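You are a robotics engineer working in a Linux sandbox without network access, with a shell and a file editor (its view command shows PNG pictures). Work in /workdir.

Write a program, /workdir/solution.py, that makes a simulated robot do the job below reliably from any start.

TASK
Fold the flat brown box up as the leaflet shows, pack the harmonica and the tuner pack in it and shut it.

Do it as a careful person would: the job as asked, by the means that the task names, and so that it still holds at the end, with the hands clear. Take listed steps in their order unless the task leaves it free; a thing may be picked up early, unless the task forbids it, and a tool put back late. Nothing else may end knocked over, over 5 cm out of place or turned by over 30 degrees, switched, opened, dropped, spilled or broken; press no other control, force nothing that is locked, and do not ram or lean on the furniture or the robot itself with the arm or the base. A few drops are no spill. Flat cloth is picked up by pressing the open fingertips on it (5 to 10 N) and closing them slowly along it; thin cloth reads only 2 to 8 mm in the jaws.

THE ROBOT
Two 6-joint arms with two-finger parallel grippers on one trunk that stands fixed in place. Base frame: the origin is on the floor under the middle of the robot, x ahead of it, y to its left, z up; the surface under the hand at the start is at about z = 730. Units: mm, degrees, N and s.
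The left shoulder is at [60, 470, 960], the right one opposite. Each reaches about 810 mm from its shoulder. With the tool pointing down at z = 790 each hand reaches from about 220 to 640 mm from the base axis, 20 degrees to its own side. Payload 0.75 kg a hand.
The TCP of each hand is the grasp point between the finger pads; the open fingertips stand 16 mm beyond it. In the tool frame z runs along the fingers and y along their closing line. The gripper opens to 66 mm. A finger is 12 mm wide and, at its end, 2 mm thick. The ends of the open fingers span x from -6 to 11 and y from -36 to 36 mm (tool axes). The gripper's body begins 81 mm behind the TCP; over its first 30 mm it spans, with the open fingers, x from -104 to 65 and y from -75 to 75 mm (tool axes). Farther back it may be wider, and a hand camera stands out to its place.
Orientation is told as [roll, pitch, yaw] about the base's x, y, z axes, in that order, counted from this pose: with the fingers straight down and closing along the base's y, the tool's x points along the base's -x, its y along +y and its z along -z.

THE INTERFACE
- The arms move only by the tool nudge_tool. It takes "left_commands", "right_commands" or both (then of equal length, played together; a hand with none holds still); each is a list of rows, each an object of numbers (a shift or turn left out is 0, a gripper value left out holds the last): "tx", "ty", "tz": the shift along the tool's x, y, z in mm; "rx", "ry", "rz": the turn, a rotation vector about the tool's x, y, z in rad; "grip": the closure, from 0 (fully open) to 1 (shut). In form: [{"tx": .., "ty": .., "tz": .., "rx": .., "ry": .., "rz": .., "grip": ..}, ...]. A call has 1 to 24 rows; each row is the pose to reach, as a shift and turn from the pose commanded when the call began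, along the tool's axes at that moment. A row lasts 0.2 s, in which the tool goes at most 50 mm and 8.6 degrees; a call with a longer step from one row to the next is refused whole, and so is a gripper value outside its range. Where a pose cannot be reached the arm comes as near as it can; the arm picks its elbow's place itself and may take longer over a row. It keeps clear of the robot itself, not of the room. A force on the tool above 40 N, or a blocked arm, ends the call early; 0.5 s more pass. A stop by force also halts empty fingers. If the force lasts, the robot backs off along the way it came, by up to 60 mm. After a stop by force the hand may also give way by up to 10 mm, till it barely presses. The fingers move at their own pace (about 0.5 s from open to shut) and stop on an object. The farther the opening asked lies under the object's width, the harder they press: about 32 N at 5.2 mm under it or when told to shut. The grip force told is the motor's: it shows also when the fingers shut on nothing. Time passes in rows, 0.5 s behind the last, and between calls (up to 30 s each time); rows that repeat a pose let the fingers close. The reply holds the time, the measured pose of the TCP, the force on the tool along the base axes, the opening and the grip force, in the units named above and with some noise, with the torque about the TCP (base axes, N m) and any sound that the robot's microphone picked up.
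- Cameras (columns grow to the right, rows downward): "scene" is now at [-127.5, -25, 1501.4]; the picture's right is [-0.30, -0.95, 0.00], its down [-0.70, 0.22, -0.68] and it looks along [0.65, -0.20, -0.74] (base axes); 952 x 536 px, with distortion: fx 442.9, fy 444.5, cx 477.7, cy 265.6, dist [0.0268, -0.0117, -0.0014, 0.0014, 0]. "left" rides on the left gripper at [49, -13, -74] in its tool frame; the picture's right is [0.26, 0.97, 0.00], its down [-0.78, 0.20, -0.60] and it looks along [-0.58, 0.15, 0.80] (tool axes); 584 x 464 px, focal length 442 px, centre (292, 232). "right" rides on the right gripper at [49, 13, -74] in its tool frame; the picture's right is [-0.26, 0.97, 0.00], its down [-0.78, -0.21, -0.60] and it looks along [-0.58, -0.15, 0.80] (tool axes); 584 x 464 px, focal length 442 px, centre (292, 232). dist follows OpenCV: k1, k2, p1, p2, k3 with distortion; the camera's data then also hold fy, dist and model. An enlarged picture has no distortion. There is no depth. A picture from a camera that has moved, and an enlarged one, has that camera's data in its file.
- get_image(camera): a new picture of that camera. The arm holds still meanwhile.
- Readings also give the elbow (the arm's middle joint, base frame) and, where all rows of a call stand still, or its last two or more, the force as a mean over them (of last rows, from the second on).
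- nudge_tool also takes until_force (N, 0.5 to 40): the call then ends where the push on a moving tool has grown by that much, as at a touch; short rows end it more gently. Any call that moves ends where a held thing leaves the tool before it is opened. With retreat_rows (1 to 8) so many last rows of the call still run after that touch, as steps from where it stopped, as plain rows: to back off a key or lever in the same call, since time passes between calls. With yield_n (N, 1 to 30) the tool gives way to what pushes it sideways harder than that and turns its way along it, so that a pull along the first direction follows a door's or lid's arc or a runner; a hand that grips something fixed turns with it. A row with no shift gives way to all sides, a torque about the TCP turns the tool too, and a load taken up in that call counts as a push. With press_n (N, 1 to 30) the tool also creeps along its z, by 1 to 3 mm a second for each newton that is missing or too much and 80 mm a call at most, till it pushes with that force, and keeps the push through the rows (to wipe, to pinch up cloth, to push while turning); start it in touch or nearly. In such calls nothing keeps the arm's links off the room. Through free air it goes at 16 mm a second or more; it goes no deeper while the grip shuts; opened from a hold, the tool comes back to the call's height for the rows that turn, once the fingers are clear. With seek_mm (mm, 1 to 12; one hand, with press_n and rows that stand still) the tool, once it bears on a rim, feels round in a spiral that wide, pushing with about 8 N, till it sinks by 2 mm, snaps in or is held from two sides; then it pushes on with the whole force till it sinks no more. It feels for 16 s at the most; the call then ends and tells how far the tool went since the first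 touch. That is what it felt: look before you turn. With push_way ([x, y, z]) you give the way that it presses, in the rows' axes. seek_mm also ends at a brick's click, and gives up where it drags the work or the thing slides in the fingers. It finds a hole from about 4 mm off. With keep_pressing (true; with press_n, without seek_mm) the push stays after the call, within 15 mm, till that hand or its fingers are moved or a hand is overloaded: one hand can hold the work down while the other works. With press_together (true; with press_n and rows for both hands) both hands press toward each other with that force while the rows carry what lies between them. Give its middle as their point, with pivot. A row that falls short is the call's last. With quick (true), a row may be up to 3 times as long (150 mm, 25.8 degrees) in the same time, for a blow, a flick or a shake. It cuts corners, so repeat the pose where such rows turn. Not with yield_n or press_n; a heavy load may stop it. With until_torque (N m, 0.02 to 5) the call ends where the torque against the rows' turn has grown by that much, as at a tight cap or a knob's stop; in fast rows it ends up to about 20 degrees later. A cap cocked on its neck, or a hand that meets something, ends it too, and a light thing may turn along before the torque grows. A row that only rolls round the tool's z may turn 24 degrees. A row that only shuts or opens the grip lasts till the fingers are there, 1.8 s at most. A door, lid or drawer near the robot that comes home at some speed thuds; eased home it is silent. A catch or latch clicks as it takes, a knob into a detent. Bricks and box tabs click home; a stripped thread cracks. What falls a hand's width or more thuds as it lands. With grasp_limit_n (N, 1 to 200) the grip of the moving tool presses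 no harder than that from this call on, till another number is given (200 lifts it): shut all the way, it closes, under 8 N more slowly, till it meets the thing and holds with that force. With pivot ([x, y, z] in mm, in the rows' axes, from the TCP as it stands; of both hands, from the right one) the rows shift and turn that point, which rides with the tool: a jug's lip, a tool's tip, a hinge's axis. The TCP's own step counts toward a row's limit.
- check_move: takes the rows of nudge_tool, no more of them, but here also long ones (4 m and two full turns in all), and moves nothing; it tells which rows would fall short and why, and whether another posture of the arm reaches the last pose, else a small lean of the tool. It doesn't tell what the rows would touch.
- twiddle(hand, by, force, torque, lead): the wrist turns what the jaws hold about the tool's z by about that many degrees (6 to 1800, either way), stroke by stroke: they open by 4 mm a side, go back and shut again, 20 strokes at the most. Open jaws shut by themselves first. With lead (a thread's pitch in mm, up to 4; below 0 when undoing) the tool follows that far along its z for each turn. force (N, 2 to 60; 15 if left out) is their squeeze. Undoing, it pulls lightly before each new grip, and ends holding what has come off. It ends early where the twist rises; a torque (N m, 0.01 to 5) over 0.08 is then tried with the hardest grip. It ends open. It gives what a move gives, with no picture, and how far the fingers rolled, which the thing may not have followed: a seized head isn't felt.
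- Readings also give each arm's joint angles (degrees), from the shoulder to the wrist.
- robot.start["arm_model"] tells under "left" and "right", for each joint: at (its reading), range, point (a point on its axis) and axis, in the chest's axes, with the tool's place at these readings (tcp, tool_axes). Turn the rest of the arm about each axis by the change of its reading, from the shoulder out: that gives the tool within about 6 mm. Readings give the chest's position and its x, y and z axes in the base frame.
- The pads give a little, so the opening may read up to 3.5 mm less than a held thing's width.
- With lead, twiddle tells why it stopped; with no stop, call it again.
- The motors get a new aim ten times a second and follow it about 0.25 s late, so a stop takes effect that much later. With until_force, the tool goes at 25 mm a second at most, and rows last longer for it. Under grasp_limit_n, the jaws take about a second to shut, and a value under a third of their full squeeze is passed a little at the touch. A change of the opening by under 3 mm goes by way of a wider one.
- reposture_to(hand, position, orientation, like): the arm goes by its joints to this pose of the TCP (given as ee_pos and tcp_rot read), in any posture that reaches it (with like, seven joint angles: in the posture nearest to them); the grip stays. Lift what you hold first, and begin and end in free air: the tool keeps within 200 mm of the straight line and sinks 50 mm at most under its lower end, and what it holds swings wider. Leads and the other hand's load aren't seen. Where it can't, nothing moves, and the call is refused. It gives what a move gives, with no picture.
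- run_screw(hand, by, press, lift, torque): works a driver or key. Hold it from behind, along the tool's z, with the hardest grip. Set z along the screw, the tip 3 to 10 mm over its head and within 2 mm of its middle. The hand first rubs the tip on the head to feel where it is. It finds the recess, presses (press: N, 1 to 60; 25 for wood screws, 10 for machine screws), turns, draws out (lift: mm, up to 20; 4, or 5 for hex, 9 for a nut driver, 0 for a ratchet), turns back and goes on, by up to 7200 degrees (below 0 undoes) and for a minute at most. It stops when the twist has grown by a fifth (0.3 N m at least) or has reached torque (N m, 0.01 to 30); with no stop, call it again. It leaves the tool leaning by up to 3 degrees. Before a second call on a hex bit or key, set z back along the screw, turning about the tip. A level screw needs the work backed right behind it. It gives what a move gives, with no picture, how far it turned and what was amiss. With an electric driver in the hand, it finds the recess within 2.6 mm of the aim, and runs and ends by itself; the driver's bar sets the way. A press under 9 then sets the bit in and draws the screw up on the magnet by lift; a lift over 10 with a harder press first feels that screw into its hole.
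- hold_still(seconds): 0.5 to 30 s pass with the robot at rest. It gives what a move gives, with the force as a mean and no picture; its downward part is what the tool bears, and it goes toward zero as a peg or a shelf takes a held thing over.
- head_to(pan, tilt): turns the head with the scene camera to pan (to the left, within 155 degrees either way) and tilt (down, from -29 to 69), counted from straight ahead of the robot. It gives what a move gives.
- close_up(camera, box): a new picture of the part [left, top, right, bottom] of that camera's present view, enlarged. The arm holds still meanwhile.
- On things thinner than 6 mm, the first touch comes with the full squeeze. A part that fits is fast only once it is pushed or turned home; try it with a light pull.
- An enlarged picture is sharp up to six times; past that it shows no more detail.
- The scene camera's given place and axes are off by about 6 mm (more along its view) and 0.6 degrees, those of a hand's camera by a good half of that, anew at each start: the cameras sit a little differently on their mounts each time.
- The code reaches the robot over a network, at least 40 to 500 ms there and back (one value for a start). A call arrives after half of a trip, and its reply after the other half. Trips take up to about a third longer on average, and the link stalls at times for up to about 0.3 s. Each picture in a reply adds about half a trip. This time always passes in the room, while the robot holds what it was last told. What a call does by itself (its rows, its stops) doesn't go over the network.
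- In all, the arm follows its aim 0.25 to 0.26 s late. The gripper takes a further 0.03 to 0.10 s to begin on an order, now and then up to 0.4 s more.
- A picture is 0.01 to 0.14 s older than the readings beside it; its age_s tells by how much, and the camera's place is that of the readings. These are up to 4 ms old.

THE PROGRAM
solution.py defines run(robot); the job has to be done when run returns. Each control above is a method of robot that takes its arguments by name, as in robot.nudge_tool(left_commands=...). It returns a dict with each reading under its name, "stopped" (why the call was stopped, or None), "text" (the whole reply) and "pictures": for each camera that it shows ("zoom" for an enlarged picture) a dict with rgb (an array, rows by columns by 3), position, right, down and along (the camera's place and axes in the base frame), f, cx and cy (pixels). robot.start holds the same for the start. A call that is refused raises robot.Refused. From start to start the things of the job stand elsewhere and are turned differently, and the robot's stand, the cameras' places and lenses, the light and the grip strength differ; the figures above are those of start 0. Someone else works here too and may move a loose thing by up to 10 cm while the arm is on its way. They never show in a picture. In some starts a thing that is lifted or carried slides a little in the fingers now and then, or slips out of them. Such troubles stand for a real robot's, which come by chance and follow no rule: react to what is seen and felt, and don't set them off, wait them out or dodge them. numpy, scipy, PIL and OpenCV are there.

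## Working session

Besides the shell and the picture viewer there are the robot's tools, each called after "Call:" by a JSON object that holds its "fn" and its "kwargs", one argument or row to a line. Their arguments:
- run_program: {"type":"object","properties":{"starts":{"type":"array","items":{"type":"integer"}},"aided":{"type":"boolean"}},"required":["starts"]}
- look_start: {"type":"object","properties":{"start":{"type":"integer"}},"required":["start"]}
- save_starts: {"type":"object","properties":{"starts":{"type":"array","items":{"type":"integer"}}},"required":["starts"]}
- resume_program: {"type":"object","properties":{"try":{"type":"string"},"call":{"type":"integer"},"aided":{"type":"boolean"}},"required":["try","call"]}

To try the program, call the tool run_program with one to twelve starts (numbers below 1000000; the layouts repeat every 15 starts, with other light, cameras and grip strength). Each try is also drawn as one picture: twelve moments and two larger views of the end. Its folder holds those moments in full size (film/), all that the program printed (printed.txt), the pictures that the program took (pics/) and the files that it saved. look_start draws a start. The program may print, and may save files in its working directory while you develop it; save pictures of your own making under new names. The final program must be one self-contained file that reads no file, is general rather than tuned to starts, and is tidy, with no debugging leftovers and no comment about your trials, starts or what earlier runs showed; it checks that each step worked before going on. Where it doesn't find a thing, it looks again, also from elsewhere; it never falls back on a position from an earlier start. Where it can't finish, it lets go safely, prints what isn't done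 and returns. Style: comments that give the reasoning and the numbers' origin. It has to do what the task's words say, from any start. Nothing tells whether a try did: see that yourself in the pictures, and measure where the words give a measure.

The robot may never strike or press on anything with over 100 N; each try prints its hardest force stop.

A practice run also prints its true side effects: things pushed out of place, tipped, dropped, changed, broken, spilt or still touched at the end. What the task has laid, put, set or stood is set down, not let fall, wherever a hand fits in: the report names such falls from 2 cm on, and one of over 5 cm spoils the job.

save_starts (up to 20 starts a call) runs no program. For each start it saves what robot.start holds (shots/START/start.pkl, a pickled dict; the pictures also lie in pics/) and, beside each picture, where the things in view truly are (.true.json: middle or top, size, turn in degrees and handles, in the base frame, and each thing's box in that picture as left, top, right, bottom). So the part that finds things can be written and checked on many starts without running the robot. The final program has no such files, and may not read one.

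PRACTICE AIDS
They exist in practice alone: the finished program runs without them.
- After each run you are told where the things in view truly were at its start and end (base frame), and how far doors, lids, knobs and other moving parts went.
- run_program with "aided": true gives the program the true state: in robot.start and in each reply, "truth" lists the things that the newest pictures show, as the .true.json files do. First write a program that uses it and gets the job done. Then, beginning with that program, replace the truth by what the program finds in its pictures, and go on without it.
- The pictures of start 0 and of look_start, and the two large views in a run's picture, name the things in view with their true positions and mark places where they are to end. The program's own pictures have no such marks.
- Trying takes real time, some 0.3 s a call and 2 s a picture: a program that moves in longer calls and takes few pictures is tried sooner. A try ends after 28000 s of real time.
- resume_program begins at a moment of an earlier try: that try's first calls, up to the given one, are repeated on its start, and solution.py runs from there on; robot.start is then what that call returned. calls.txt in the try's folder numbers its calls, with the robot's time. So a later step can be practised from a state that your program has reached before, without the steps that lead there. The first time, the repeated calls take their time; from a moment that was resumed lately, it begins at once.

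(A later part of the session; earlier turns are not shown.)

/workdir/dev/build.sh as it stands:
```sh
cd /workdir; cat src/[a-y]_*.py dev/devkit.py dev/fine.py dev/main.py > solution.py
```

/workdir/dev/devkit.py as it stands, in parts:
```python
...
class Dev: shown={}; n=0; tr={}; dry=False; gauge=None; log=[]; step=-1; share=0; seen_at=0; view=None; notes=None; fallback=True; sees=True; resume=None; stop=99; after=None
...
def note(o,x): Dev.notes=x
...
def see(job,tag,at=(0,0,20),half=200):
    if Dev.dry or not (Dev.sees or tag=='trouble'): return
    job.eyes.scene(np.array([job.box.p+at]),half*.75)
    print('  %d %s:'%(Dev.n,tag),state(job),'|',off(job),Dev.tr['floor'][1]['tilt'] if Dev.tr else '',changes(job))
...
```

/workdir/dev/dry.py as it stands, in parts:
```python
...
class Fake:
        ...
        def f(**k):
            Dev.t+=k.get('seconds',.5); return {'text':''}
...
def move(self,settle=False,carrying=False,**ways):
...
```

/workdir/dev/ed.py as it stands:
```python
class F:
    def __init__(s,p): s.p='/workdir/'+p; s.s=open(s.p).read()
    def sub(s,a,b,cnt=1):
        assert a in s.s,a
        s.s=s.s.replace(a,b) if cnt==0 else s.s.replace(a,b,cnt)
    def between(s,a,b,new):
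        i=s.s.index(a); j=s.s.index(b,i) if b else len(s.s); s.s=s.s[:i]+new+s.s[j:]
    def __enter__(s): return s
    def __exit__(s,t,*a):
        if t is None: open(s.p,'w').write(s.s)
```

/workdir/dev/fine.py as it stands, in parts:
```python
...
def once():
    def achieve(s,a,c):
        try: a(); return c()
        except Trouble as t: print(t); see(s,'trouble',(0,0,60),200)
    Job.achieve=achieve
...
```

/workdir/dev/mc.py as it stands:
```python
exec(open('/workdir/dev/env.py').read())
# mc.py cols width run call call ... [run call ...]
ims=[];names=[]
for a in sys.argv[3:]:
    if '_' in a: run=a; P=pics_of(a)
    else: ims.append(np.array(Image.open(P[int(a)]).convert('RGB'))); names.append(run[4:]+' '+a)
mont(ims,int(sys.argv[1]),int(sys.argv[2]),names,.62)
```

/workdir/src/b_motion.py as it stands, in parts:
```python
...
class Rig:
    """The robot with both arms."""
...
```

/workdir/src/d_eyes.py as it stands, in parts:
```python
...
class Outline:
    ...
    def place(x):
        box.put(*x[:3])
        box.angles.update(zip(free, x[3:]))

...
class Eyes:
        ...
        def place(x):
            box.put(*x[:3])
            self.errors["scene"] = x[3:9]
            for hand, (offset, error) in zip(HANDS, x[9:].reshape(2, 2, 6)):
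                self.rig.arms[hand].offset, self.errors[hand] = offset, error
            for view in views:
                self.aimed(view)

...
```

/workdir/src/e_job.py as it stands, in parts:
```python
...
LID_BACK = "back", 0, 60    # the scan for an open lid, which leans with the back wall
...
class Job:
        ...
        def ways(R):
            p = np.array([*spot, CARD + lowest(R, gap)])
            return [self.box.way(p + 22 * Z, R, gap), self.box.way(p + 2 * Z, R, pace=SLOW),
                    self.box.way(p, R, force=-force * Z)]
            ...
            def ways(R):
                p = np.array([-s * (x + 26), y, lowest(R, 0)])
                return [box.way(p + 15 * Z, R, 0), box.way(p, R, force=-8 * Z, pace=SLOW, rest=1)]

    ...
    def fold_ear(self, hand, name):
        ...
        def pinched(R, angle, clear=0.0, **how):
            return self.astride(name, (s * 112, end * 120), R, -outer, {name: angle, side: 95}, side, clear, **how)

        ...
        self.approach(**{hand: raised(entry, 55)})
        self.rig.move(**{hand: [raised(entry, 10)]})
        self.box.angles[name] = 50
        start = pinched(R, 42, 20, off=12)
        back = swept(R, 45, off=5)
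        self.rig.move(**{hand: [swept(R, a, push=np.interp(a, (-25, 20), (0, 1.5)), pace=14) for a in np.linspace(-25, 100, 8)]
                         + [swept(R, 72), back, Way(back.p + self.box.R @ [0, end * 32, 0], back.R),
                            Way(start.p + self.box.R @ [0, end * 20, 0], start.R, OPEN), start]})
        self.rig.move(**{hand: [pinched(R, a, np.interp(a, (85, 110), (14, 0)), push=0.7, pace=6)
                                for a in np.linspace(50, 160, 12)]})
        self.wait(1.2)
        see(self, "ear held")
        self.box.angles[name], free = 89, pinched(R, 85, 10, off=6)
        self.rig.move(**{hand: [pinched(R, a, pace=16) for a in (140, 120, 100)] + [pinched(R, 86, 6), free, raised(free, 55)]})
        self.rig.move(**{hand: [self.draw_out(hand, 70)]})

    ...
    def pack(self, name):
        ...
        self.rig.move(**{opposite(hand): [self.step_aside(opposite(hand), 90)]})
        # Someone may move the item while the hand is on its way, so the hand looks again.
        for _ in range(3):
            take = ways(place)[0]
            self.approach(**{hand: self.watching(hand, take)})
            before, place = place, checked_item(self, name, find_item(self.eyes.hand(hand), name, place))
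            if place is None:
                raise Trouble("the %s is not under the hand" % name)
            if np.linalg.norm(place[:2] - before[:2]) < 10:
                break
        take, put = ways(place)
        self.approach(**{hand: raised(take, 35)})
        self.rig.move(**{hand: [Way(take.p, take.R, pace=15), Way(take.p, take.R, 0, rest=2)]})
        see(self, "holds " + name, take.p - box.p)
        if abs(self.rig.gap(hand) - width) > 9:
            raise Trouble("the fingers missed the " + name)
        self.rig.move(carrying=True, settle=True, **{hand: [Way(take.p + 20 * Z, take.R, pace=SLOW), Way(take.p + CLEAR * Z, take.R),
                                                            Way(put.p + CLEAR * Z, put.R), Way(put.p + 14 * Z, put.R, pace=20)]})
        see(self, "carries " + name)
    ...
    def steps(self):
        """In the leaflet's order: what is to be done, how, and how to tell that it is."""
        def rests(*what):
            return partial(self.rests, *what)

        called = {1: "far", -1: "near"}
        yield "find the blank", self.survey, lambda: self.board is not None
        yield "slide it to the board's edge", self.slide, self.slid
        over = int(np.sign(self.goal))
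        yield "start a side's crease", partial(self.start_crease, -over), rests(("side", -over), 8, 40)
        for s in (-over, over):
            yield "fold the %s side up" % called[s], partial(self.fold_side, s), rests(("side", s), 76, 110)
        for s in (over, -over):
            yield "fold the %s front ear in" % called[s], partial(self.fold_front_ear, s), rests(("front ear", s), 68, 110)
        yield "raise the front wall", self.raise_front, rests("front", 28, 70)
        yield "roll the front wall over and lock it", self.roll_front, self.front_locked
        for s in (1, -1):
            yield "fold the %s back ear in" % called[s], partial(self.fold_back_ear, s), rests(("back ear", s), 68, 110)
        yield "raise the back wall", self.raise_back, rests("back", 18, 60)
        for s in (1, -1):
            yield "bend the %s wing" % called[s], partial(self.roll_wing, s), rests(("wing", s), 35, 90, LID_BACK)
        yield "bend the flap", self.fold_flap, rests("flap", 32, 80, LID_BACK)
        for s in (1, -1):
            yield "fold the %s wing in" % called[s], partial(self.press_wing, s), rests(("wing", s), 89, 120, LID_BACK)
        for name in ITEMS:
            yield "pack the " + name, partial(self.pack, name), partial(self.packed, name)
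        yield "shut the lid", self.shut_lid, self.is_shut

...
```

View /workdir/pics/m.png

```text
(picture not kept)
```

```bash
cd /workdir; cat src/d_eyes.py
```

```text
# ---------------------------------------------------------------------------- seeing

FLUTE = 8.5         # pitch of the corrugation, which shows as dashes on edges cut across it
# Place and axes of each hand's camera in the tool frame.
MOUNTS = {"left": (np.array([48.6, -12.7, -74.5]), aim([-0.577, 0.153, 0.802], [-0.776, 0.205, -0.597])),
          "right": (np.array([48.5, 12.8, -73.8]), aim([-0.577, -0.153, 0.802], [-0.776, -0.205, -0.597]))}


def unit(vectors):
    return vectors / (np.linalg.norm(vectors, axis=-1, keepdims=True) + 1e-9)


def dot(a, b):
    return (a * b).sum(-1)


def bulk(hand, q, gap):
    """Balls (x, y, z, radius) that together hold an arm."""
    p, R, joints, _ = forward(hand, q)
    tool = np.array([(2, w * (gap / 2 + 0.25 * d), 16 - d, 7 + 0.3 * d) for w in (1, -1) for d in range(0, 80, 10)]
                    + [(0, y, -70, 27) for y in range(-60, 61, 30)] + [(0, 0, z, 42) for z in (-110, -150, -190)]
                    + [(54, -13 * HANDS[hand], -68, 24), (-82, 0, -98, 38), (-42, 0, -100, 26)])
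    links = np.concatenate([np.linspace(joints[1], joints[2], 8), np.linspace(joints[2], joints[4], 8)])
    return np.r_[np.c_[p + tool[:, :3] @ R.T, tool[:, 3]], np.c_[links, np.full(len(links), 40)]]


class View:
    """A picture without distortion, and where it was taken from."""

    def __init__(self, camera, picture, arms, board):
        self.camera, self.arms, self.board = camera, arms, board
        self.rgb = picture["rgb"].astype(np.float32)
        self.focus = np.array([picture["f"], picture.get("fy", picture["f"])])
        self.centre = np.array([picture["cx"], picture["cy"]]) - 0.5
        u, _, v = np.linalg.svd(np.stack([picture[k] for k in ("right", "down", "along")], 1))
        self.given = self.pose = np.array(picture["position"], float), u @ v
        # Brown card stands out from the grey board and arms in any light.
        card = cv2.GaussianBlur(self.rgb[..., 0] - 0.5 * self.rgb[..., 2], (0, 0), 0.7)
        self.card = card / np.percentile(card, 90)

    def pixels(self, points):
        local = (points - self.pose[0]) @ self.pose[1]
        return self.centre + self.focus * local[..., :2] / np.maximum(local[..., 2:], 1)

    def scale(self, point):
        """Pixels to the millimetre at a point."""
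        return self.focus[0] / np.linalg.norm(point - self.pose[0])

    def shows(self, points):
        """Which points are in the picture, with neither an arm nor their plate before them."""
        eye, uv = self.pose[0], self.pixels(points)
        rays, balls = points - eye, self.arms[:, :3] - eye
        along = np.minimum(unit(rays) @ balls.T, np.linalg.norm(rays, axis=1)[:, None])
        hidden = (dot(balls, balls) - along * (2 * unit(rays) @ balls.T - along) < self.arms[:, 3] ** 2) & (along > 45)
        plate = eye[0] + rays[:, 0] * (PLATE[1] - eye[2]) / rays[:, 2] < PLATE[0] + 4
        return ~hidden.any(1) & ~plate & ((uv > 3) & (uv < np.array(self.card.shape[::-1]) - 4)).all(1)

    def on_black(self, points):
        """Which points have the board behind them, rather than the table, which is as light as card."""
        if self.board is None:
            return True
        rays = points - self.pose[0]
        behind = points + rays * (BOARD_TOP - points[:, 2:]) / rays[:, 2:]
        return np.abs((behind - self.board.p) @ self.board.R[:, 0]) < BOARD_WIDTH / 2 - 5

    def at(self, pixels, image):
        """Values at pixels; NaN outside the picture."""
        return map_coordinates(image, [pixels[..., 1], pixels[..., 0]], order=1, cval=np.nan)

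    def project(self, points, extents, outward):
        """Pieces of edge as they lie in the picture: middles, extents and outward normals."""
        uv = self.pixels(points)
        along = self.pixels(points + extents / 2) - self.pixels(points - extents / 2)
        normal = unit(along[:, ::-1] * [1, -1])
        return uv, along, normal * np.sign(dot(self.pixels(points + outward) - uv, normal))[:, None]

    def likeness(self, uv, along, normal, fluted, reach, blur):
        """How much each piece looks like its kind of edge, at offsets along its normal. A rim
        is a drop from card to something dark; a fluted edge is a band that flickers."""
        offsets = np.arange(-reach - 4 * blur, reach + 4 * blur + 0.1, 0.5)
        patch = self.at(uv[:, None, None] + offsets[:, None, None] * normal[:, None, None]
                        + (np.arange(12)[:, None] - 5.5) / 8 * along[:, None, None], self.card)

        def smooth(profile, times=1, order=0):
            return gaussian_filter1d(profile, 2 * blur * times, axis=1, order=order, truncate=3 / times ** 0.5)

        flicker = np.abs(patch[..., 4:] - patch[..., :-4]).mean(2)
        value = np.where(fluted[:, None], 4 * (smooth(flicker) - smooth(flicker, 3)),
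                         -5 * blur * smooth(patch.mean(2), order=1)) / (smooth(patch.mean(2)) + 0.1)
        keep = np.abs(offsets) <= reach
        return offsets[keep], np.nan_to_num(value[:, keep])

    def find(self, uv, along, normal, fluted, reach, blur=1.2):
        """The pixels at which the pieces are found, and which of them are."""
        offsets, value = self.likeness(uv, along, normal, fluted, reach, blur)
        best = np.argmax(np.minimum(value, 0.5 + 0.2 * value) * (1 - 0.4 * (offsets / reach) ** 2), 1)
        k = np.clip(best, 1, len(offsets) - 2)
        a, b, c = (value[np.arange(len(k)), k + i] for i in (-1, 0, 1))
        shift = offsets[k] + 0.25 * np.clip((a - c) / np.minimum(a - 2 * b + c, -1e-6), -2, 2)
        return uv + shift[:, None] * normal, (b > 0.24) & (k == best)

    def best_of(self, uv, normal, blur):
        """Which of many placings (rows of uv) of rims with these normals fits best."""
        level = cv2.GaussianBlur(np.clip(self.card, 0, 0.7), (0, 0), blur)
        slope = np.pad(np.stack(np.gradient(level)[::-1], -1) * blur, ((1, 1), (1, 1), (0, 0)))
        u, v = (np.clip(uv[..., i] + 1.5, 0, slope.shape[1 - i] - 1).astype(int) for i in (0, 1))
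        return np.argmin(np.maximum(dot(slope[v, u], normal), -0.13).sum(-1))


def cut_up(a, b, length):
    """Middles and extents of the pieces of a line that keep clear of its ends."""
    n, step = int(np.linalg.norm(b - a) / length - 0.3), unit(b - a) * length
    return [((a + b) / 2 + (i - (n - 1) / 2) * step, step) for i in range(n)]


def make_pieces():
    """The outlines of the flat panels in pieces: panel, middle, extent, outward normal and
    whether the piece is a crease."""
    pieces = []
    for k, (*_, outline) in enumerate(PANELS.values()):
        corners = np.c_[outline, np.full(len(outline), CARD / 2)]
        for a, b in zip(corners, np.roll(corners, -1, 0)):
            for middle, extent in cut_up(a, b, FLUTE):
                out = np.cross(unit(extent), Z)
                out = -out if inside(outline, middle[None] + out / 2)[0] else out
                crease = any(inside(other, middle[None] + out / 2)[0] for *_, other in PANELS.values())
                pieces.append((k, middle, extent, out, crease))
    return map(np.array, zip(*pieces))


class Outline:
    """The pieces of the box's edges that a view shows."""

    PANEL, MIDDLE, EXTENT, OUT, CREASE = make_pieces()

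    def __init__(self, box, view, names=PANELS, flutes=True, whole=False):
        R, p = box.folds()
        eye = box.R.T @ (view.pose[0] - box.p)
        eyes = np.einsum("kji,kj->ki", R, eye - p)         # the eye as each flat panel sees it
        mine = np.isin(self.PANEL, [k for k, name in enumerate(PANELS) if name in names])
        panel, middle, extent, out, crease = (a[mine] for a in (self.PANEL, self.MIDDLE, self.EXTENT, self.OUT, self.CREASE))
        ray = unit(eyes[panel] - middle)
        side = unit(np.cross(extent, ray))
        side *= np.sign(dot(side, out) + 1e-9)[:, None]
        facing = (np.abs(out[:, 0]) > 0.5) & ~crease & (dot(ray, out) > 0)
        fluted = facing & (dot(ray, out) > 0.64) & flutes
        middle = middle + side * CARD / 2 * np.where(crease, 1, np.abs(side[:, 2]) * ~facing)[:, None]

        def covered(points, beyond):
            """Whether the ray to each point meets a panel before it, or that far beyond."""
            points, hit = np.einsum("kij,kj->ki", R[panel], points) + p[panel], False
            for k, (*_, outline) in enumerate(PANELS.values()):
                local = (points - p[k]) @ R[k]
                back = unit(eyes[k] - local)
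                t = (CARD / 2 - local[:, 2]) / np.where(np.abs(back[:, 2]) > 1e-6, back[:, 2], 1e-6)
                hit = hit | (t > -beyond) & (panel != k) & inside(outline, local + t[:, None] * back)
            return hit

        rim = ~covered(middle + 2 * side, 500) & ~covered(middle + 5 * side, 500)
        keep = ~covered(middle, -4) & (fluted | rim) & (np.abs(dot(unit(extent), ray)) < 0.9)
        if not whole:
            points = box.p + (np.einsum("kij,kj->ki", R[panel], middle) + p[panel]) @ box.R.T
            keep &= view.shows(points) & (facing | view.on_black(points))
        self.panel, self.fluted = panel[keep], fluted[keep]
        self.flat = middle[keep], extent[keep], side[keep]

    def pieces(self, box):
        """Middles, extents and outward normals in the base frame."""
        R, p = box.folds()
        middle, extent, side = (np.einsum("kij,kj->ki", (box.R @ R)[self.panel], a) for a in self.flat)
        return middle + p[self.panel] @ box.R.T + box.p, extent, side


def solve(misses, x, prior, spread, scale):
    """Parameters near a prior that make the misses (pixels) small; those far above the scale
    count little, as they come from other things' edges."""
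    def costs(x):
        miss = misses(x)
        return np.r_[np.sign(miss) * scale * np.sqrt(np.log1p((miss / scale) ** 2)), (x - prior) / spread]
    return least_squares(costs, x, x_scale=spread, max_nfev=12).x


def moved(pose, error):
    """A pose shifted (mm) and turned (degrees) in its own axes."""
    return pose[0] + pose[1] @ error[:3], pose[1] @ turn(error[3:], 1)


def finger_rims():
    """Pieces of the open fingers' ends and near edges as a hand's camera sees them (tool
    frame, measured in pictures). Here the dark side is the inner one."""
    pieces = []
    for w in (1, -1):
        corner = TIP + [4.8, w * 33.1, -0.6]
        for line, inward in ((-8.4 * X, w * Y - Z), (np.array([5.3, w * 8.9, -24]), w * Y - X)):
            pieces += [(*piece, inward) for piece in cut_up(corner, corner + line, np.linalg.norm(line) / 6.5)]
    return [np.array(a) for a in zip(*pieces)]


def grid(*axes):
    return np.stack(np.meshgrid(*axes), -1).reshape(-1, len(axes))


def family(name):
    """A panel and all that hang on it."""
    return [name] + [n for child in PANELS if PANELS[child][0] == name for n in family(child)]


def best_placing(view, pieces, about, tries):
    """Of many shifts and turns (x, y, degrees) of rims, the one that fits best."""
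    points, normal = pieces[0], view.project(*pieces)[2]
    arm, angle = (points - about) * [1, 1, 0], np.radians(tries[:, 2:])[..., None]
    placed = points + arm * (np.cos(angle) - 1) + np.cross(Z, arm) * np.sin(angle) + (tries * [1, 1, 0])[:, None]
    return tries[view.best_of(view.pixels(placed), normal, 5 * view.scale(about))]


def search(view, box, shift, spin_by):
    """Put the box where its rims fit best, within a shift (mm) and a turn (degrees)."""
    pieces, steps = [a[::2] for a in Outline(box, view, flutes=False, whole=True).pieces(box)], np.arange(-shift, shift + 1, 8.0)
    dx, dy, by = best_placing(view, pieces, box.p, grid(steps, steps, np.arange(-spin_by, spin_by + 1, 3.0)))
    box.put(box.p[0] + dx, box.p[1] + dy, box.yaw + by)


def fit(view, box, names=PANELS, free=()):
    """Refine the box's pose and the angles of the free creases on the edges of the named
    panels. Returns the share of the pieces of edge that bear that out."""
    def place(x):
        box.put(*x[:3])
        box.angles.update(zip(free, x[3:]))

    def misses(x):
        place(x)
        return dot(view.pixels(outline.pieces(box)[0]) - found, normal)[seen]

    x = prior = np.array([*box.p[:2], box.yaw, *(box.angles[name] for name in free)])
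    spread, scale = np.r_[5, 5, 2.5, [4] * len(free)], view.scale(box.p)
    for reach in (9, 5, 2.5, 2):
        outline = Outline(box, view, names)
        uv, along, normal = view.project(*outline.pieces(box))
        found, seen = view.find(uv, along, normal, outline.fluted, reach * scale, 0.8 * scale)
        x = solve(misses, x, prior, spread, reach * scale / 4)
        place(x)
    return (np.abs(misses(x)) < 0.9 * scale).sum() / (len(seen) + 5)


def scan(view, box, name, low, high):
    """Set a crease to the angle that the box's edges bear out best: those that are found
    count for an angle, those that are missing against it, and fluted ones twice, as nothing
    else looks like them. Where the view cannot tell, the expected angle wins."""
    names, scale, expected = family(name), view.scale(box.p), box.angles[name]
    lever = max(max(np.array(PANELS[n][3]) @ PANELS[name][1][:2]) for n in names) - PANELS[name][2]

    def support(angle):
        box.angles[name] = angle
        outline = Outline(box, view)
        value = view.likeness(*view.project(*outline.pieces(box)), outline.fluted, 2 * scale, 0.8 * scale)[1].max(1)
        return ((value > 0.24) - 0.45) @ (1 + outline.fluted) - abs(angle - expected) / 30

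    box.angles[name] = max(np.arange(low, high, np.degrees(3 / lever)), key=support)


def locate(view, box, scans, locked):
    """Find the box near where it was, and measure the scanned creases. Returns the share of
    its edges that agree."""
    unsure = {panel for name, *_ in scans for panel in family(name)}
    free = [name for name in PANELS if (box.angles[name] or name in unsure) and name not in locked]
    fit(view, box, [name for name in PANELS if name not in unsure], [name for name in free if name not in unsure])
    for name, low, high in scans:
        scan(view, box, name, low, high)
    return fit(view, box, free=[name for name in free if box.angles[name] or name == "lid"])


def find_board(view, box):
    """The board's middle line near the box, from its far edge: a rim of the light table, which
    shows 3 mm within the board's width."""
    def edge(x):
        R = turn(Z, x[1])
        along = np.arange(-440, 290, 12.0)[:, None] * R[:, 1]
        return box.p + (x[0] + BOARD_WIDTH / 2 - 3) * R[:, 0] + along, 0 * along + 12 * R[:, 1], 0 * along - R[:, 0]

    x = best_placing(view, edge([0, 0]), box.p, grid(np.arange(-110, 111, 4.0), [0], np.arange(-8, 8.1, 1)))[::2]
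    for reach in (8, 3):
        uv, along, normal = view.project(*edge(x))
        found, seen = view.find(uv, along, normal, np.zeros(len(uv), bool), reach * view.scale(box.p))
        x = solve(lambda x: dot(view.pixels(edge(x)[0]) - found, normal)[seen], x, x, np.array([20, 5]), reach / 4)
    return Box(*(box.p + x[0] * turn(Z, x[1])[:, 0])[:2], x[1]) if seen.sum() > 20 else None


def find_item(view, name, near=None):
    """An item's x, y and the yaw of its length, or None. At one of many thresholds, a patch
    of its colour has to have the outline of the orange pack, or of the harmonica's cover,
    which is brighter than the board and bluer than wood or card."""
    red, green, blue = np.moveaxis(cv2.GaussianBlur(view.rgb, (0, 0), 1), 2, 0)
    if name == "harmonica":
        colour, corners = blue - 0.6 * red, grid([-42, 42], [-10.5, 10.5], [17, 20])
    else:
        colour, corners = red - 1.2 * green, grid([-35, 35], [-24, 24], [0, 22])
    directions, fits = np.array([turn(Z, a)[:2, 0] for a in range(0, 360, 12)]).T, []
    for threshold in 14 * 1.25 ** np.arange(9):
        mask = cv2.morphologyEx((colour > threshold).astype(np.uint8), cv2.MORPH_OPEN, np.ones((3, 3)))
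        for patch in cv2.findContours(mask, cv2.RETR_LIST, cv2.CHAIN_APPROX_SIMPLE)[0]:
            (*middle, ), sides, _ = cv2.minAreaRect(patch)
            ray = view.pose[1] @ np.r_[(middle - view.centre) / view.focus, 1]
            guess = view.pose[0] + ray * (BOARD_TOP + corners[:, 2].mean() - view.pose[0][2]) / ray[2]
            scale, extent = view.scale(guess), (patch[:, 0] @ directions).max(0)
            if (ray[2] > 0 or cv2.contourArea(patch) < 500 * scale ** 2 or max(sides) > 170 * scale
                    or patch.min() == 0 or (patch == np.array(mask.shape[::-1]) - 1).any()
                    or abs((guess - view.board.p) @ view.board.R[:, 0]) > BOARD_WIDTH / 2 + 70
                    or near is not None and np.linalg.norm(guess[:2] - near[:2]) > 130):
                continue

            def misses(x):
                points = [x[0], x[1], BOARD_TOP] + corners @ turn(Z, x[2]).T
                return ((view.pixels(points) @ directions).max(0) - extent) / scale

            x = min((np.r_[guess[:2], yaw] for yaw in range(0, 180, 15)), key=lambda x: np.abs(misses(x)).mean())
            x = solve(misses, x, x, np.array([50, 50, 500]), 4)
            fits.append((np.abs(misses(x)).mean(), *x))
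    note(view, fits)
    return np.array(min(fits)[1:]) if fits and min(fits)[0] < 1.8 else None


class Eyes:
    """The three cameras and their errors."""

    def __init__(self, rig):
        self.rig, self.board = rig, None
        self.errors = {camera: np.zeros(6) for camera in ("scene", *HANDS)}
        rig.call("head_to", pan=0, tilt=52)
        self.whole = self.view("scene", rig.call("get_image", camera="scene")["pictures"]["scene"])

    def view(self, camera, picture):
        rig = self.rig
        arms = [bulk(hand, rig.joints(hand) + rig.arms[hand].offset, rig.gap(hand)) for hand in HANDS]
        view = View(camera, picture, np.concatenate(arms), self.board)
        if camera in HANDS:     # the camera's given place tells the joints' angles at that moment
            R = view.given[1] @ MOUNTS[camera][1].T
            view.joints = inverse(camera, view.given[0] - R @ MOUNTS[camera][0], R)
        return self.aimed(view)

    def aimed(self, view):
        """The view, with its pose set by the present calibration."""
        pose = view.given
        if view.camera in HANDS:
            view.tool = p, R = forward(view.camera, view.joints + self.rig.arms[view.camera].offset)[:2]
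            pose = p + R @ MOUNTS[view.camera][0], R @ MOUNTS[view.camera][1]
        view.pose = moved(pose, self.errors[view.camera])
        return view

    def scene(self, points, margin):
        """An enlarged picture that shows the points and a margin (mm) round them."""
        uv = self.whole.pixels(np.concatenate([points + margin * (X + Y), points - margin * (X + Y)]))
        size = np.array(self.whole.card.shape[::-1])
        part = np.r_[np.clip(uv.min(0), 0, size - 40), np.clip(uv.max(0), 40, size)].astype(int).tolist()
        return self.view("scene", self.rig.call("close_up", camera="scene", box=part)["pictures"]["zoom"])

    def hand(self, hand):
        return self.view(hand, self.rig.call("get_image", camera=hand)["pictures"][hand])

    def calibrate(self, box, views):
        """The arms' joint offsets, the cameras' errors and the flat blank's pose that explain
        all pictures of it. The fingers in a hand's pictures tie its camera to the tool.
        Returns whether most edges agree in each camera; if not, nothing is changed."""
        rims = finger_rims()

        def place(x):
            box.put(*x[:3])
            self.errors["scene"] = x[3:9]
            for hand, (offset, error) in zip(HANDS, x[9:].reshape(2, 2, 6)):
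                self.rig.arms[hand].offset, self.errors[hand] = offset, error
            for view in views:
                self.aimed(view)

        def in_base(view, on_hand, pieces):
            p, R = view.tool if on_hand else (box.p, box.R)
            return p + pieces[0] @ R.T, pieces[1] @ R.T, pieces[2] @ R.T

        def misses(x, cameras=self.errors):
            place(x)
            return np.concatenate([dot(view.pixels(in_base(view, on_hand, pieces)[0]) - found, normal)[seen]
                                   for view, on_hand, pieces, normal, found, seen in matches if view.camera in cameras])

        # The spreads are the errors that the robot's description owns up to.
        x = prior = np.r_[box.p[:2], box.yaw, np.zeros(30)]
        spread = np.r_[20, 20, 2, 6, 6, 9, [0.6] * 3, ([1.2] * 6 + [3.5] * 3 + [0.35] * 3) * 2]
        shifts = np.arange(-72, 73, 6)
        for step, reach in enumerate((12, 8, 4, 2.5)):
            place(x)
            matches = []
            for view in views:
                blank = Outline(box, view, flutes=False, whole=view.camera in HANDS).flat
                for on_hand, pieces in [(False, blank)] + [(True, rims)] * (view.camera in HANDS):
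                    uv, along, normal = view.project(*in_base(view, on_hand, pieces))
                    if step == 0 and view.camera in HANDS:
                        tries = grid(shifts / 2, shifts / 2, [0]) if on_hand else grid(shifts, shifts, np.radians([-5, -2.5, 0, 2.5, 5]))
                        placed = uv + tries[:, None, :2] + tries[:, 2:, None] * (uv - view.centre)[:, ::-1] * [-1, 1]
                        uv = placed[view.best_of(placed, normal, 5)]
                    matches.append((view, on_hand, pieces, normal, *view.find(uv, along, normal, np.zeros(len(uv), bool), reach)))
            x = solve(misses, x, prior, spread, reach / 4)
        agreed = min(np.mean(np.abs(misses(x, [camera])) < 1.5) for camera in self.errors)
        say("agreed %.2f" % agreed)
        place(x if agreed > 0.7 else prior)
        return agreed > 0.7
```

```bash
cd /workdir; cat dev/fine.py; cat dev/show.sh; grep -h -oE "(bear|fear)[+-]=-?[0-9]+" runs/06[578]*/log.txt | sort | uniq -c | awk '{printf "%s:%s ",$2,$1}'; echo;  grep -h -oE "wing[+-]=-?[0-9]+" runs/06[578]*/log.txt | sort | uniq -c | awk '{printf "%s:%s ",$2,$1}'
cat > dev/main.py <<'EOF'
Dev.sees=True; Dev.fallback=False
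Dev.resume=('068_start52',9); once(); Dev.stop=10
_m=Rig.move
def mv(self,settle=False,carrying=False,**ways):
    import sys
    job=sys._getframe(1).f_locals.get('self')
    if sys._getframe(1).f_code.co_name=='fold_ear' and len(ways['right'])>=10:
        w=ways['right']
        for i in range(0,len(w),3):
            _m(self,right=w[i:i+3]); see(job,str(getattr(w[min(i+2,len(w)-1)],'angles','')),(70,-80,30),110)
    else: _m(self,settle,carrying,**ways)
Rig.move=mv
EOF
sh dev/build.sh
```

```text
# one call and one picture for each waypoint of the longer moves
def fine(at,half,least=3):
    _move=Rig.move
    def move(self,settle=False,carrying=False,**ways):
        n=max(map(len,ways.values()))
        if n>=least and any(hasattr(w,'angles') for ws in ways.values() for w in ws):
            for i in range(n):
                _move(self,**{h:[w[i]] for h,w in ways.items() if i<len(w)}); s=Dev.sees; Dev.sees=True
                see(Dev.job,' '.join(h[0]+str({short(k):round(v) for k,v in getattr(w[i],'angles',{}).items()}).replace("'",'') for h,w in ways.items() if i<len(w)),at,half); Dev.sees=s
        else: _move(self,settle,carrying,**ways)
    Rig.move=move
_res=resumed
def resumed(job): Dev.job=job; return _res(job)
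def once():
    def achieve(s,a,c):
        try: a(); return c()
        except Trouble as t: print(t); see(s,'trouble',(0,0,60),200)
    Job.achieve=achieve
def afresh(**angles):
    def after(job):
        for a in job.rig.arms.values(): a.adopt(job.rig.reading); a.gap=job.rig.gap(a.hand)
        job.box.angles.update(angles)
    Dev.after=after
cut -c1-230 /workdir/runs/$1*/log.txt | sed 's/R\[.*g0 |//; s/ \[[-0-9. ]*\] 0 / | /' | grep -v "l{}" | sed "s,np.float64,,g; s,(the readings.*,,"
bear+=-11:4 bear+=71:1 bear+=87:3 bear+=88:6 bear+=89:5 bear+=90:3 bear-=54:1 bear-=55:1 bear-=86:4 bear-=87:8 bear-=88:5 bear-=90:1 fear+=86:2 fear+=87:7 fear+=88:7 fear+=89:3 fear+=90:1 fear+=91:1 fear-=87:7 fear-=88:10 fear-=89:2 fear-=90:2 
wing+=0:1 wing+=47:1 wing+=52:1 wing+=59:2 wing+=60:2 wing+=61:2 wing+=62:2 wing+=63:3 wing+=64:3 wing+=65:1 wing+=69:1 wing+=95:2 wing+=96:9 wing+=97:5 wing-=112:1 wing-=57:5 wing-=58:10 wing-=59:2 wing-=88:1 wing-=92:3 wing-=93:2 wing-=94:4 wing-=95:5 wing-=96:1 
```

Call:
{"fn": "resume_program", "kwargs": {
  "try": "068_start52",
  "call": 115,
  "aided": true
}}

```text
start 52: the program ran to its end; ended at 263 s after 32 calls; force stops 0; side effects: gear box front is still touched; gear box inner is still touched; picture: runs/069_start52/film.png
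truly, at the start (base frame, mm): flat brown box middle [365.0, 115.0, 739.0], turned 180.0 degrees; harmonica middle [447.0, 383.0, 748.0], turned -59.0 degrees; flat brown box inside top [365.0, 114.0, 741.0], turned 180.0 degrees; tuner pack middle [439.0, -267.0, 749.0], turned 132.0 degrees; flat brown box back wall middle [364.0, 7.0, 739.0], turned to -0.0 degrees (shut 90.0, open 0.0); flat brown box lid middle [363.0, -96.0, 739.0], turned to 0.0 degrees (shut 90.0, open 0.0); black work board middle [364.0, 38.0, 734.0], turned -90.0 degrees; flat brown box right lid wing middle [261.0, -98.0, 739.0], turned to 0.0 degrees (shut 90.0, open 0.0); flat brown box right back ear middle [251.0, 9.0, 739.0], turned to 0.0 degrees (shut 90.0, open 0.0); flat brown box left lid wing middle [466.0, -100.0, 739.0], turned to 0.0 degrees (shut 90.0, open 0.0); flat brown box left back ear middle [477.0, 7.0, 739.0], turned to 0.0 degrees (shut 90.0, open 0.0); flat brown box lid flap middle [363.0, -194.0, 739.0], turned to 0.0 degrees (shut 90.0, open 0.0); flat brown box right side middle [252.0, 116.0, 739.0], turned to -0.0 degrees (shut 90.0, open 0.0); flat brown box wall top middle [366.0, 254.0, 739.0], turned to -0.0 degrees (shut 90.0, open 0.0); flat brown box front wall middle [366.0, 224.0, 739.0], turned to -0.0 degrees (shut 90.0, open 0.0); flat brown box inner wall middle [366.0, 283.0, 739.0], turned to -0.0 degrees (shut 90.0, open 0.0)
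truly, at the end (base frame, mm): flat brown box middle [398.0, 122.0, 740.0], turned 179.0 degrees; harmonica middle [447.0, 383.0, 748.0], turned -59.0 degrees; flat brown box inside top [398.0, 120.0, 742.0], turned 179.0 degrees; tuner pack middle [439.0, -267.0, 749.0], turned 132.0 degrees; flat brown box right front ear middle [342.0, 201.0, 766.0], turned to 89.6 degrees (shut 90.0, open 0.0); flat brown box inner wall middle [399.0, 197.0, 767.0], turned to 97.1 degrees (shut 90.0, open 0.0); flat brown box front wall middle [399.0, 204.0, 766.0], turned to 90.0 degrees (shut 90.0, open 0.0); flat brown box wall top middle [399.0, 200.0, 793.0], turned to 83.5 degrees (shut 90.0, open 0.0); flat brown box right side middle [311.0, 123.0, 767.0], turned to 89.7 degrees (shut 90.0, open 0.0); flat brown box left front ear middle [455.0, 199.0, 765.0], turned to 89.6 degrees (shut 90.0, open 0.0); flat brown box left back ear middle [453.0, 42.0, 766.0], turned to 89.2 degrees (shut 90.0, open 0.0); flat brown box left side middle [484.0, 121.0, 767.0], turned to 91.4 degrees (shut 90.0, open 0.0); flat brown box back wall middle [396.0, 13.0, 741.0], turned to -0.3 degrees (shut 90.0, open 0.0); black work board middle [365.0, 38.0, 734.0], turned -90.0 degrees; flat brown box left lid wing middle [497.0, -94.0, 740.0], turned to 0.2 degrees (shut 90.0, open 0.0); flat brown box lid middle [394.0, -90.0, 740.0], turned to -0.6 degrees (shut 90.0, open 0.0)
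truly, parts that move: flat brown box back wall turns from 90 (shut) to 0 (open) degrees: -0 at the start, -0.4 to 15.3 on the way, -0.3 at the end; flat brown box lid turns from 90 (shut) to 0 (open) degrees: 0 at the start, -0.6 to 0.2 on the way, -0.6 at the end; flat brown box right lid wing turns from 90 (shut) to 0 (open) degrees: 0 at the start, 0 to 7.6 on the way, 1.3 at the end; flat brown box right back ear turns from 90 (shut) to 0 (open) degrees: 0 at the start, -37.2 to 1.4 on the way, -18.7 at the end; flat brown box left lid wing turns from 90 (shut) to 0 (open) degrees: 0 at the start, 0 to 0.2 on the way, 0.2 at the end; flat brown box left back ear turns from 90 (shut) to 0 (open) degrees: 0 at the start, -20.7 to 159.4 on the way, 89.2 at the end; flat brown box lid flap turns from 90 (shut) to 0 (open) degrees: 0 at the start, 0 to 0 on the way, -0 at the end; flat brown box right side turns from 90 (shut) to 0 (open) degrees: -0 at the start, -0 to 148.9 on the way, 89.7 at the end
```

```bash
cd /workdir; sh dev/show.sh 069 | sed "s/('back ear', 1)/e/; s/, ('side', 1)//"; sed -n 116,128p runs/068_start52/calls.txt | tr '\n' ';'; python3 dev/mc.py 3 520 069_start52 $(grep -oE "^  [0-9]+ \{" runs/069_start52/log.txt | grep -oE "[0-9]+" | tail -8 | head -6)
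```

```text
== 9 fold the far back ear in: call 117 t 232
   bear left 18 [ 1. -1. 26.]
  126 {e: (10.714285714285715): 89}: L[-44 78 14] e[-2 0 -2] F[0 0 28] g8 R[64 -117  14] e[-3 3 1] F[4 5 -4] g37 | | bear+ 17
  128 {e: (64.28571428571429): 89}: L[-44 78 14] e[-2 0 -2] F[0 -2 26] g8 R[30 -97 14] e[-4 4 0] F[3 4 -3] g36 | | bear+ 72
  130 {e: 72: 89}: L[-44 78 14] e[-2 0 -2] F[0 -1 27] g8 R[31 -96 14] e[0 0 1] F[4 3 -3] g36 | | 
  132 : L[-44 78 14] e[-2 0 -2] F[0 0 27] g8 R[91 -143  31] e[-3 0 -1] F[-3 -3 2] g66 | | bear+ 44
  134 {e: 42: 95}: L[-44 78 14] e[-2 0 -2] F[-1 0 27] g8 R[91 -123  30] e[-3 0 -2] F[-3 -4 1] g46 | | 
  136 {e: (70.0): 95}: L[-44 78 14] e[-2 0 -2] F[-1 -1 26] g8 R[70 -98 30] e[-4 0 -1] F[-3 -4 2] g56 | | bear+ 74
  138 {e: (100.0): 95}: L[-44 78 14] e[-2 0 -2] F[0 0 27] g8 R[68 -79 31] e[1 -3 0] F[-2 -4 2] g52 | | bear+ 95
  140 {e: (130.0): 95}: L[-44 78 14] e[-2 0 -2] F[0 -2 26] g8 R[74 -60 28] e[5 -6 -1] F[0 -3 2] g39 | | bear+ 125, side+ 91
  142 {e: (160.0): 95}: L[-44 78 14] e[-2 0 -2] F[-1 0 26] g8 R[82 -46 27] e[4 -6 -1] F[-4 -6 2] g21 | | bear+ 159
  144 ear held: L[-44 78 14] e[-2 0 -2] F[0 -2 26] g8 R[82 -46 27] e[4 -6 -1] F[-3 -5 2] g21 | | 
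 147 look 0.81 moved [-2.7 -2. ] err [-0.1 -0.8  0.2] bear+=89 | bear+ 89 
The box is folded, packed and shut.
116 233.0 s nudge_tool;117 234.4 s nudge_tool;118 236.1 s nudge_tool;119 236.9 s nudge_tool;120 238.5 s nudge_tool;121 240.3 s nudge_tool;122 241.2 s nudge_tool;123 245.9 s nudge_tool;124 251.3 s nudge_tool;125 253.1 s hold_still;126 255.0 s nudge_tool;127 256.0 s nudge_tool;128 256.1 s close_up;
```

View /workdir/pics/m.png

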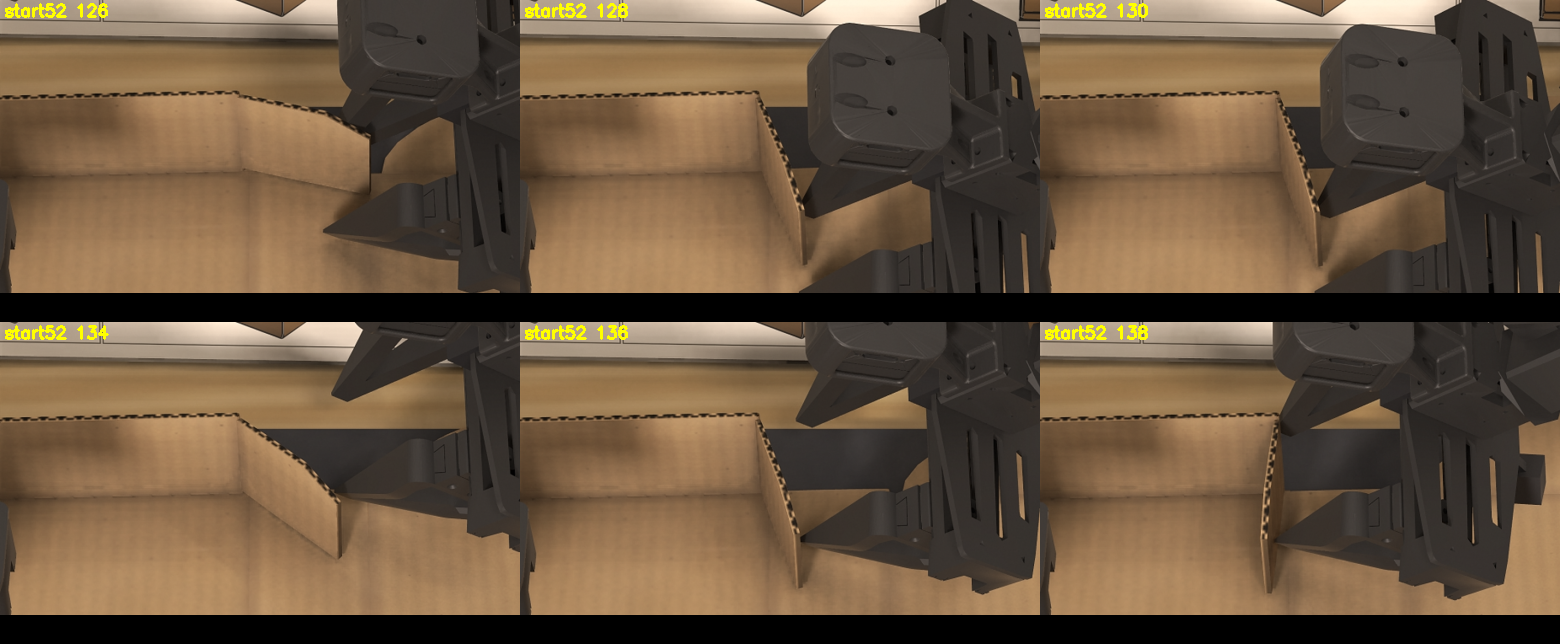

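```bash
cd /workdir; cat > /tmp/p.py <<'EOF'
exec(open('/workdir/dev/ed.py').read())
with F('src/e_job.py') as f:
    f.sub("np.interp(a, (85, 110), (14, 0)), push=0.7","np.interp(a, (105, 130), (14, 0)), push=0.7")
    f.sub('''        self.rig.move(**{hand: [pinched(R, a, np.interp''','''        # The outer finger keeps wide till it is past the corner: the fingers close sooner than the arm follows.
        self.rig.move(**{hand: [pinched(R, a, np.interp''')
    f.sub('ear", s), 68, 110)','ear", s), 80, 110)',0)
    f.sub('89, 120, LID_BACK','88, 104, LID_BACK')
    f.sub('''            if np.linalg.norm(place[:2] - before[:2]) < 10:
                break
''','''            if np.linalg.norm(place[:2] - before[:2]) < 12:
                place[:2] = (place[:2] + before[:2]) / 2
                break
''')
with F('src/d_eyes.py') as f:
    f.sub('''    note(view, fits)
    return np.array(min(fits)[1:]) if fits and min(fits)[0] < 1.8 else None
''','''    note(view, fits)
    if not fits:
        return None
    miss, *place = min(fits)        # a poorer outline will do at the very place where the item is expected
    expected = near is not None and np.linalg.norm(place[:2] - near[:2]) < 12
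    return np.array(place) if miss < (3.2 if expected else 1.8) else None
''')
EOF
python3 /tmp/p.py; echo "Dev.sees=False; Dev.fallback=False" > dev/main.py; sh dev/build.sh; python3 dev/dry.py 7,3 5,6,9,10
```

```text
The box is folded, packed and shut.
layout 7 time 416
   5: card/tuner 8, L/finger/fear+ -13
   6: card/tuner 8, L/finger/fear- -13
   9: card/tuner 8, R/finger/bear+ -13
   10: card/tuner 8, R/finger/bear- -13
The box is folded, packed and shut.
layout 3 time 414
   5: L/finger/fear- -13
   6: L/finger/fear+ -13
   9: R/finger/bear+ -13
   10: R/finger/bear- -13
```

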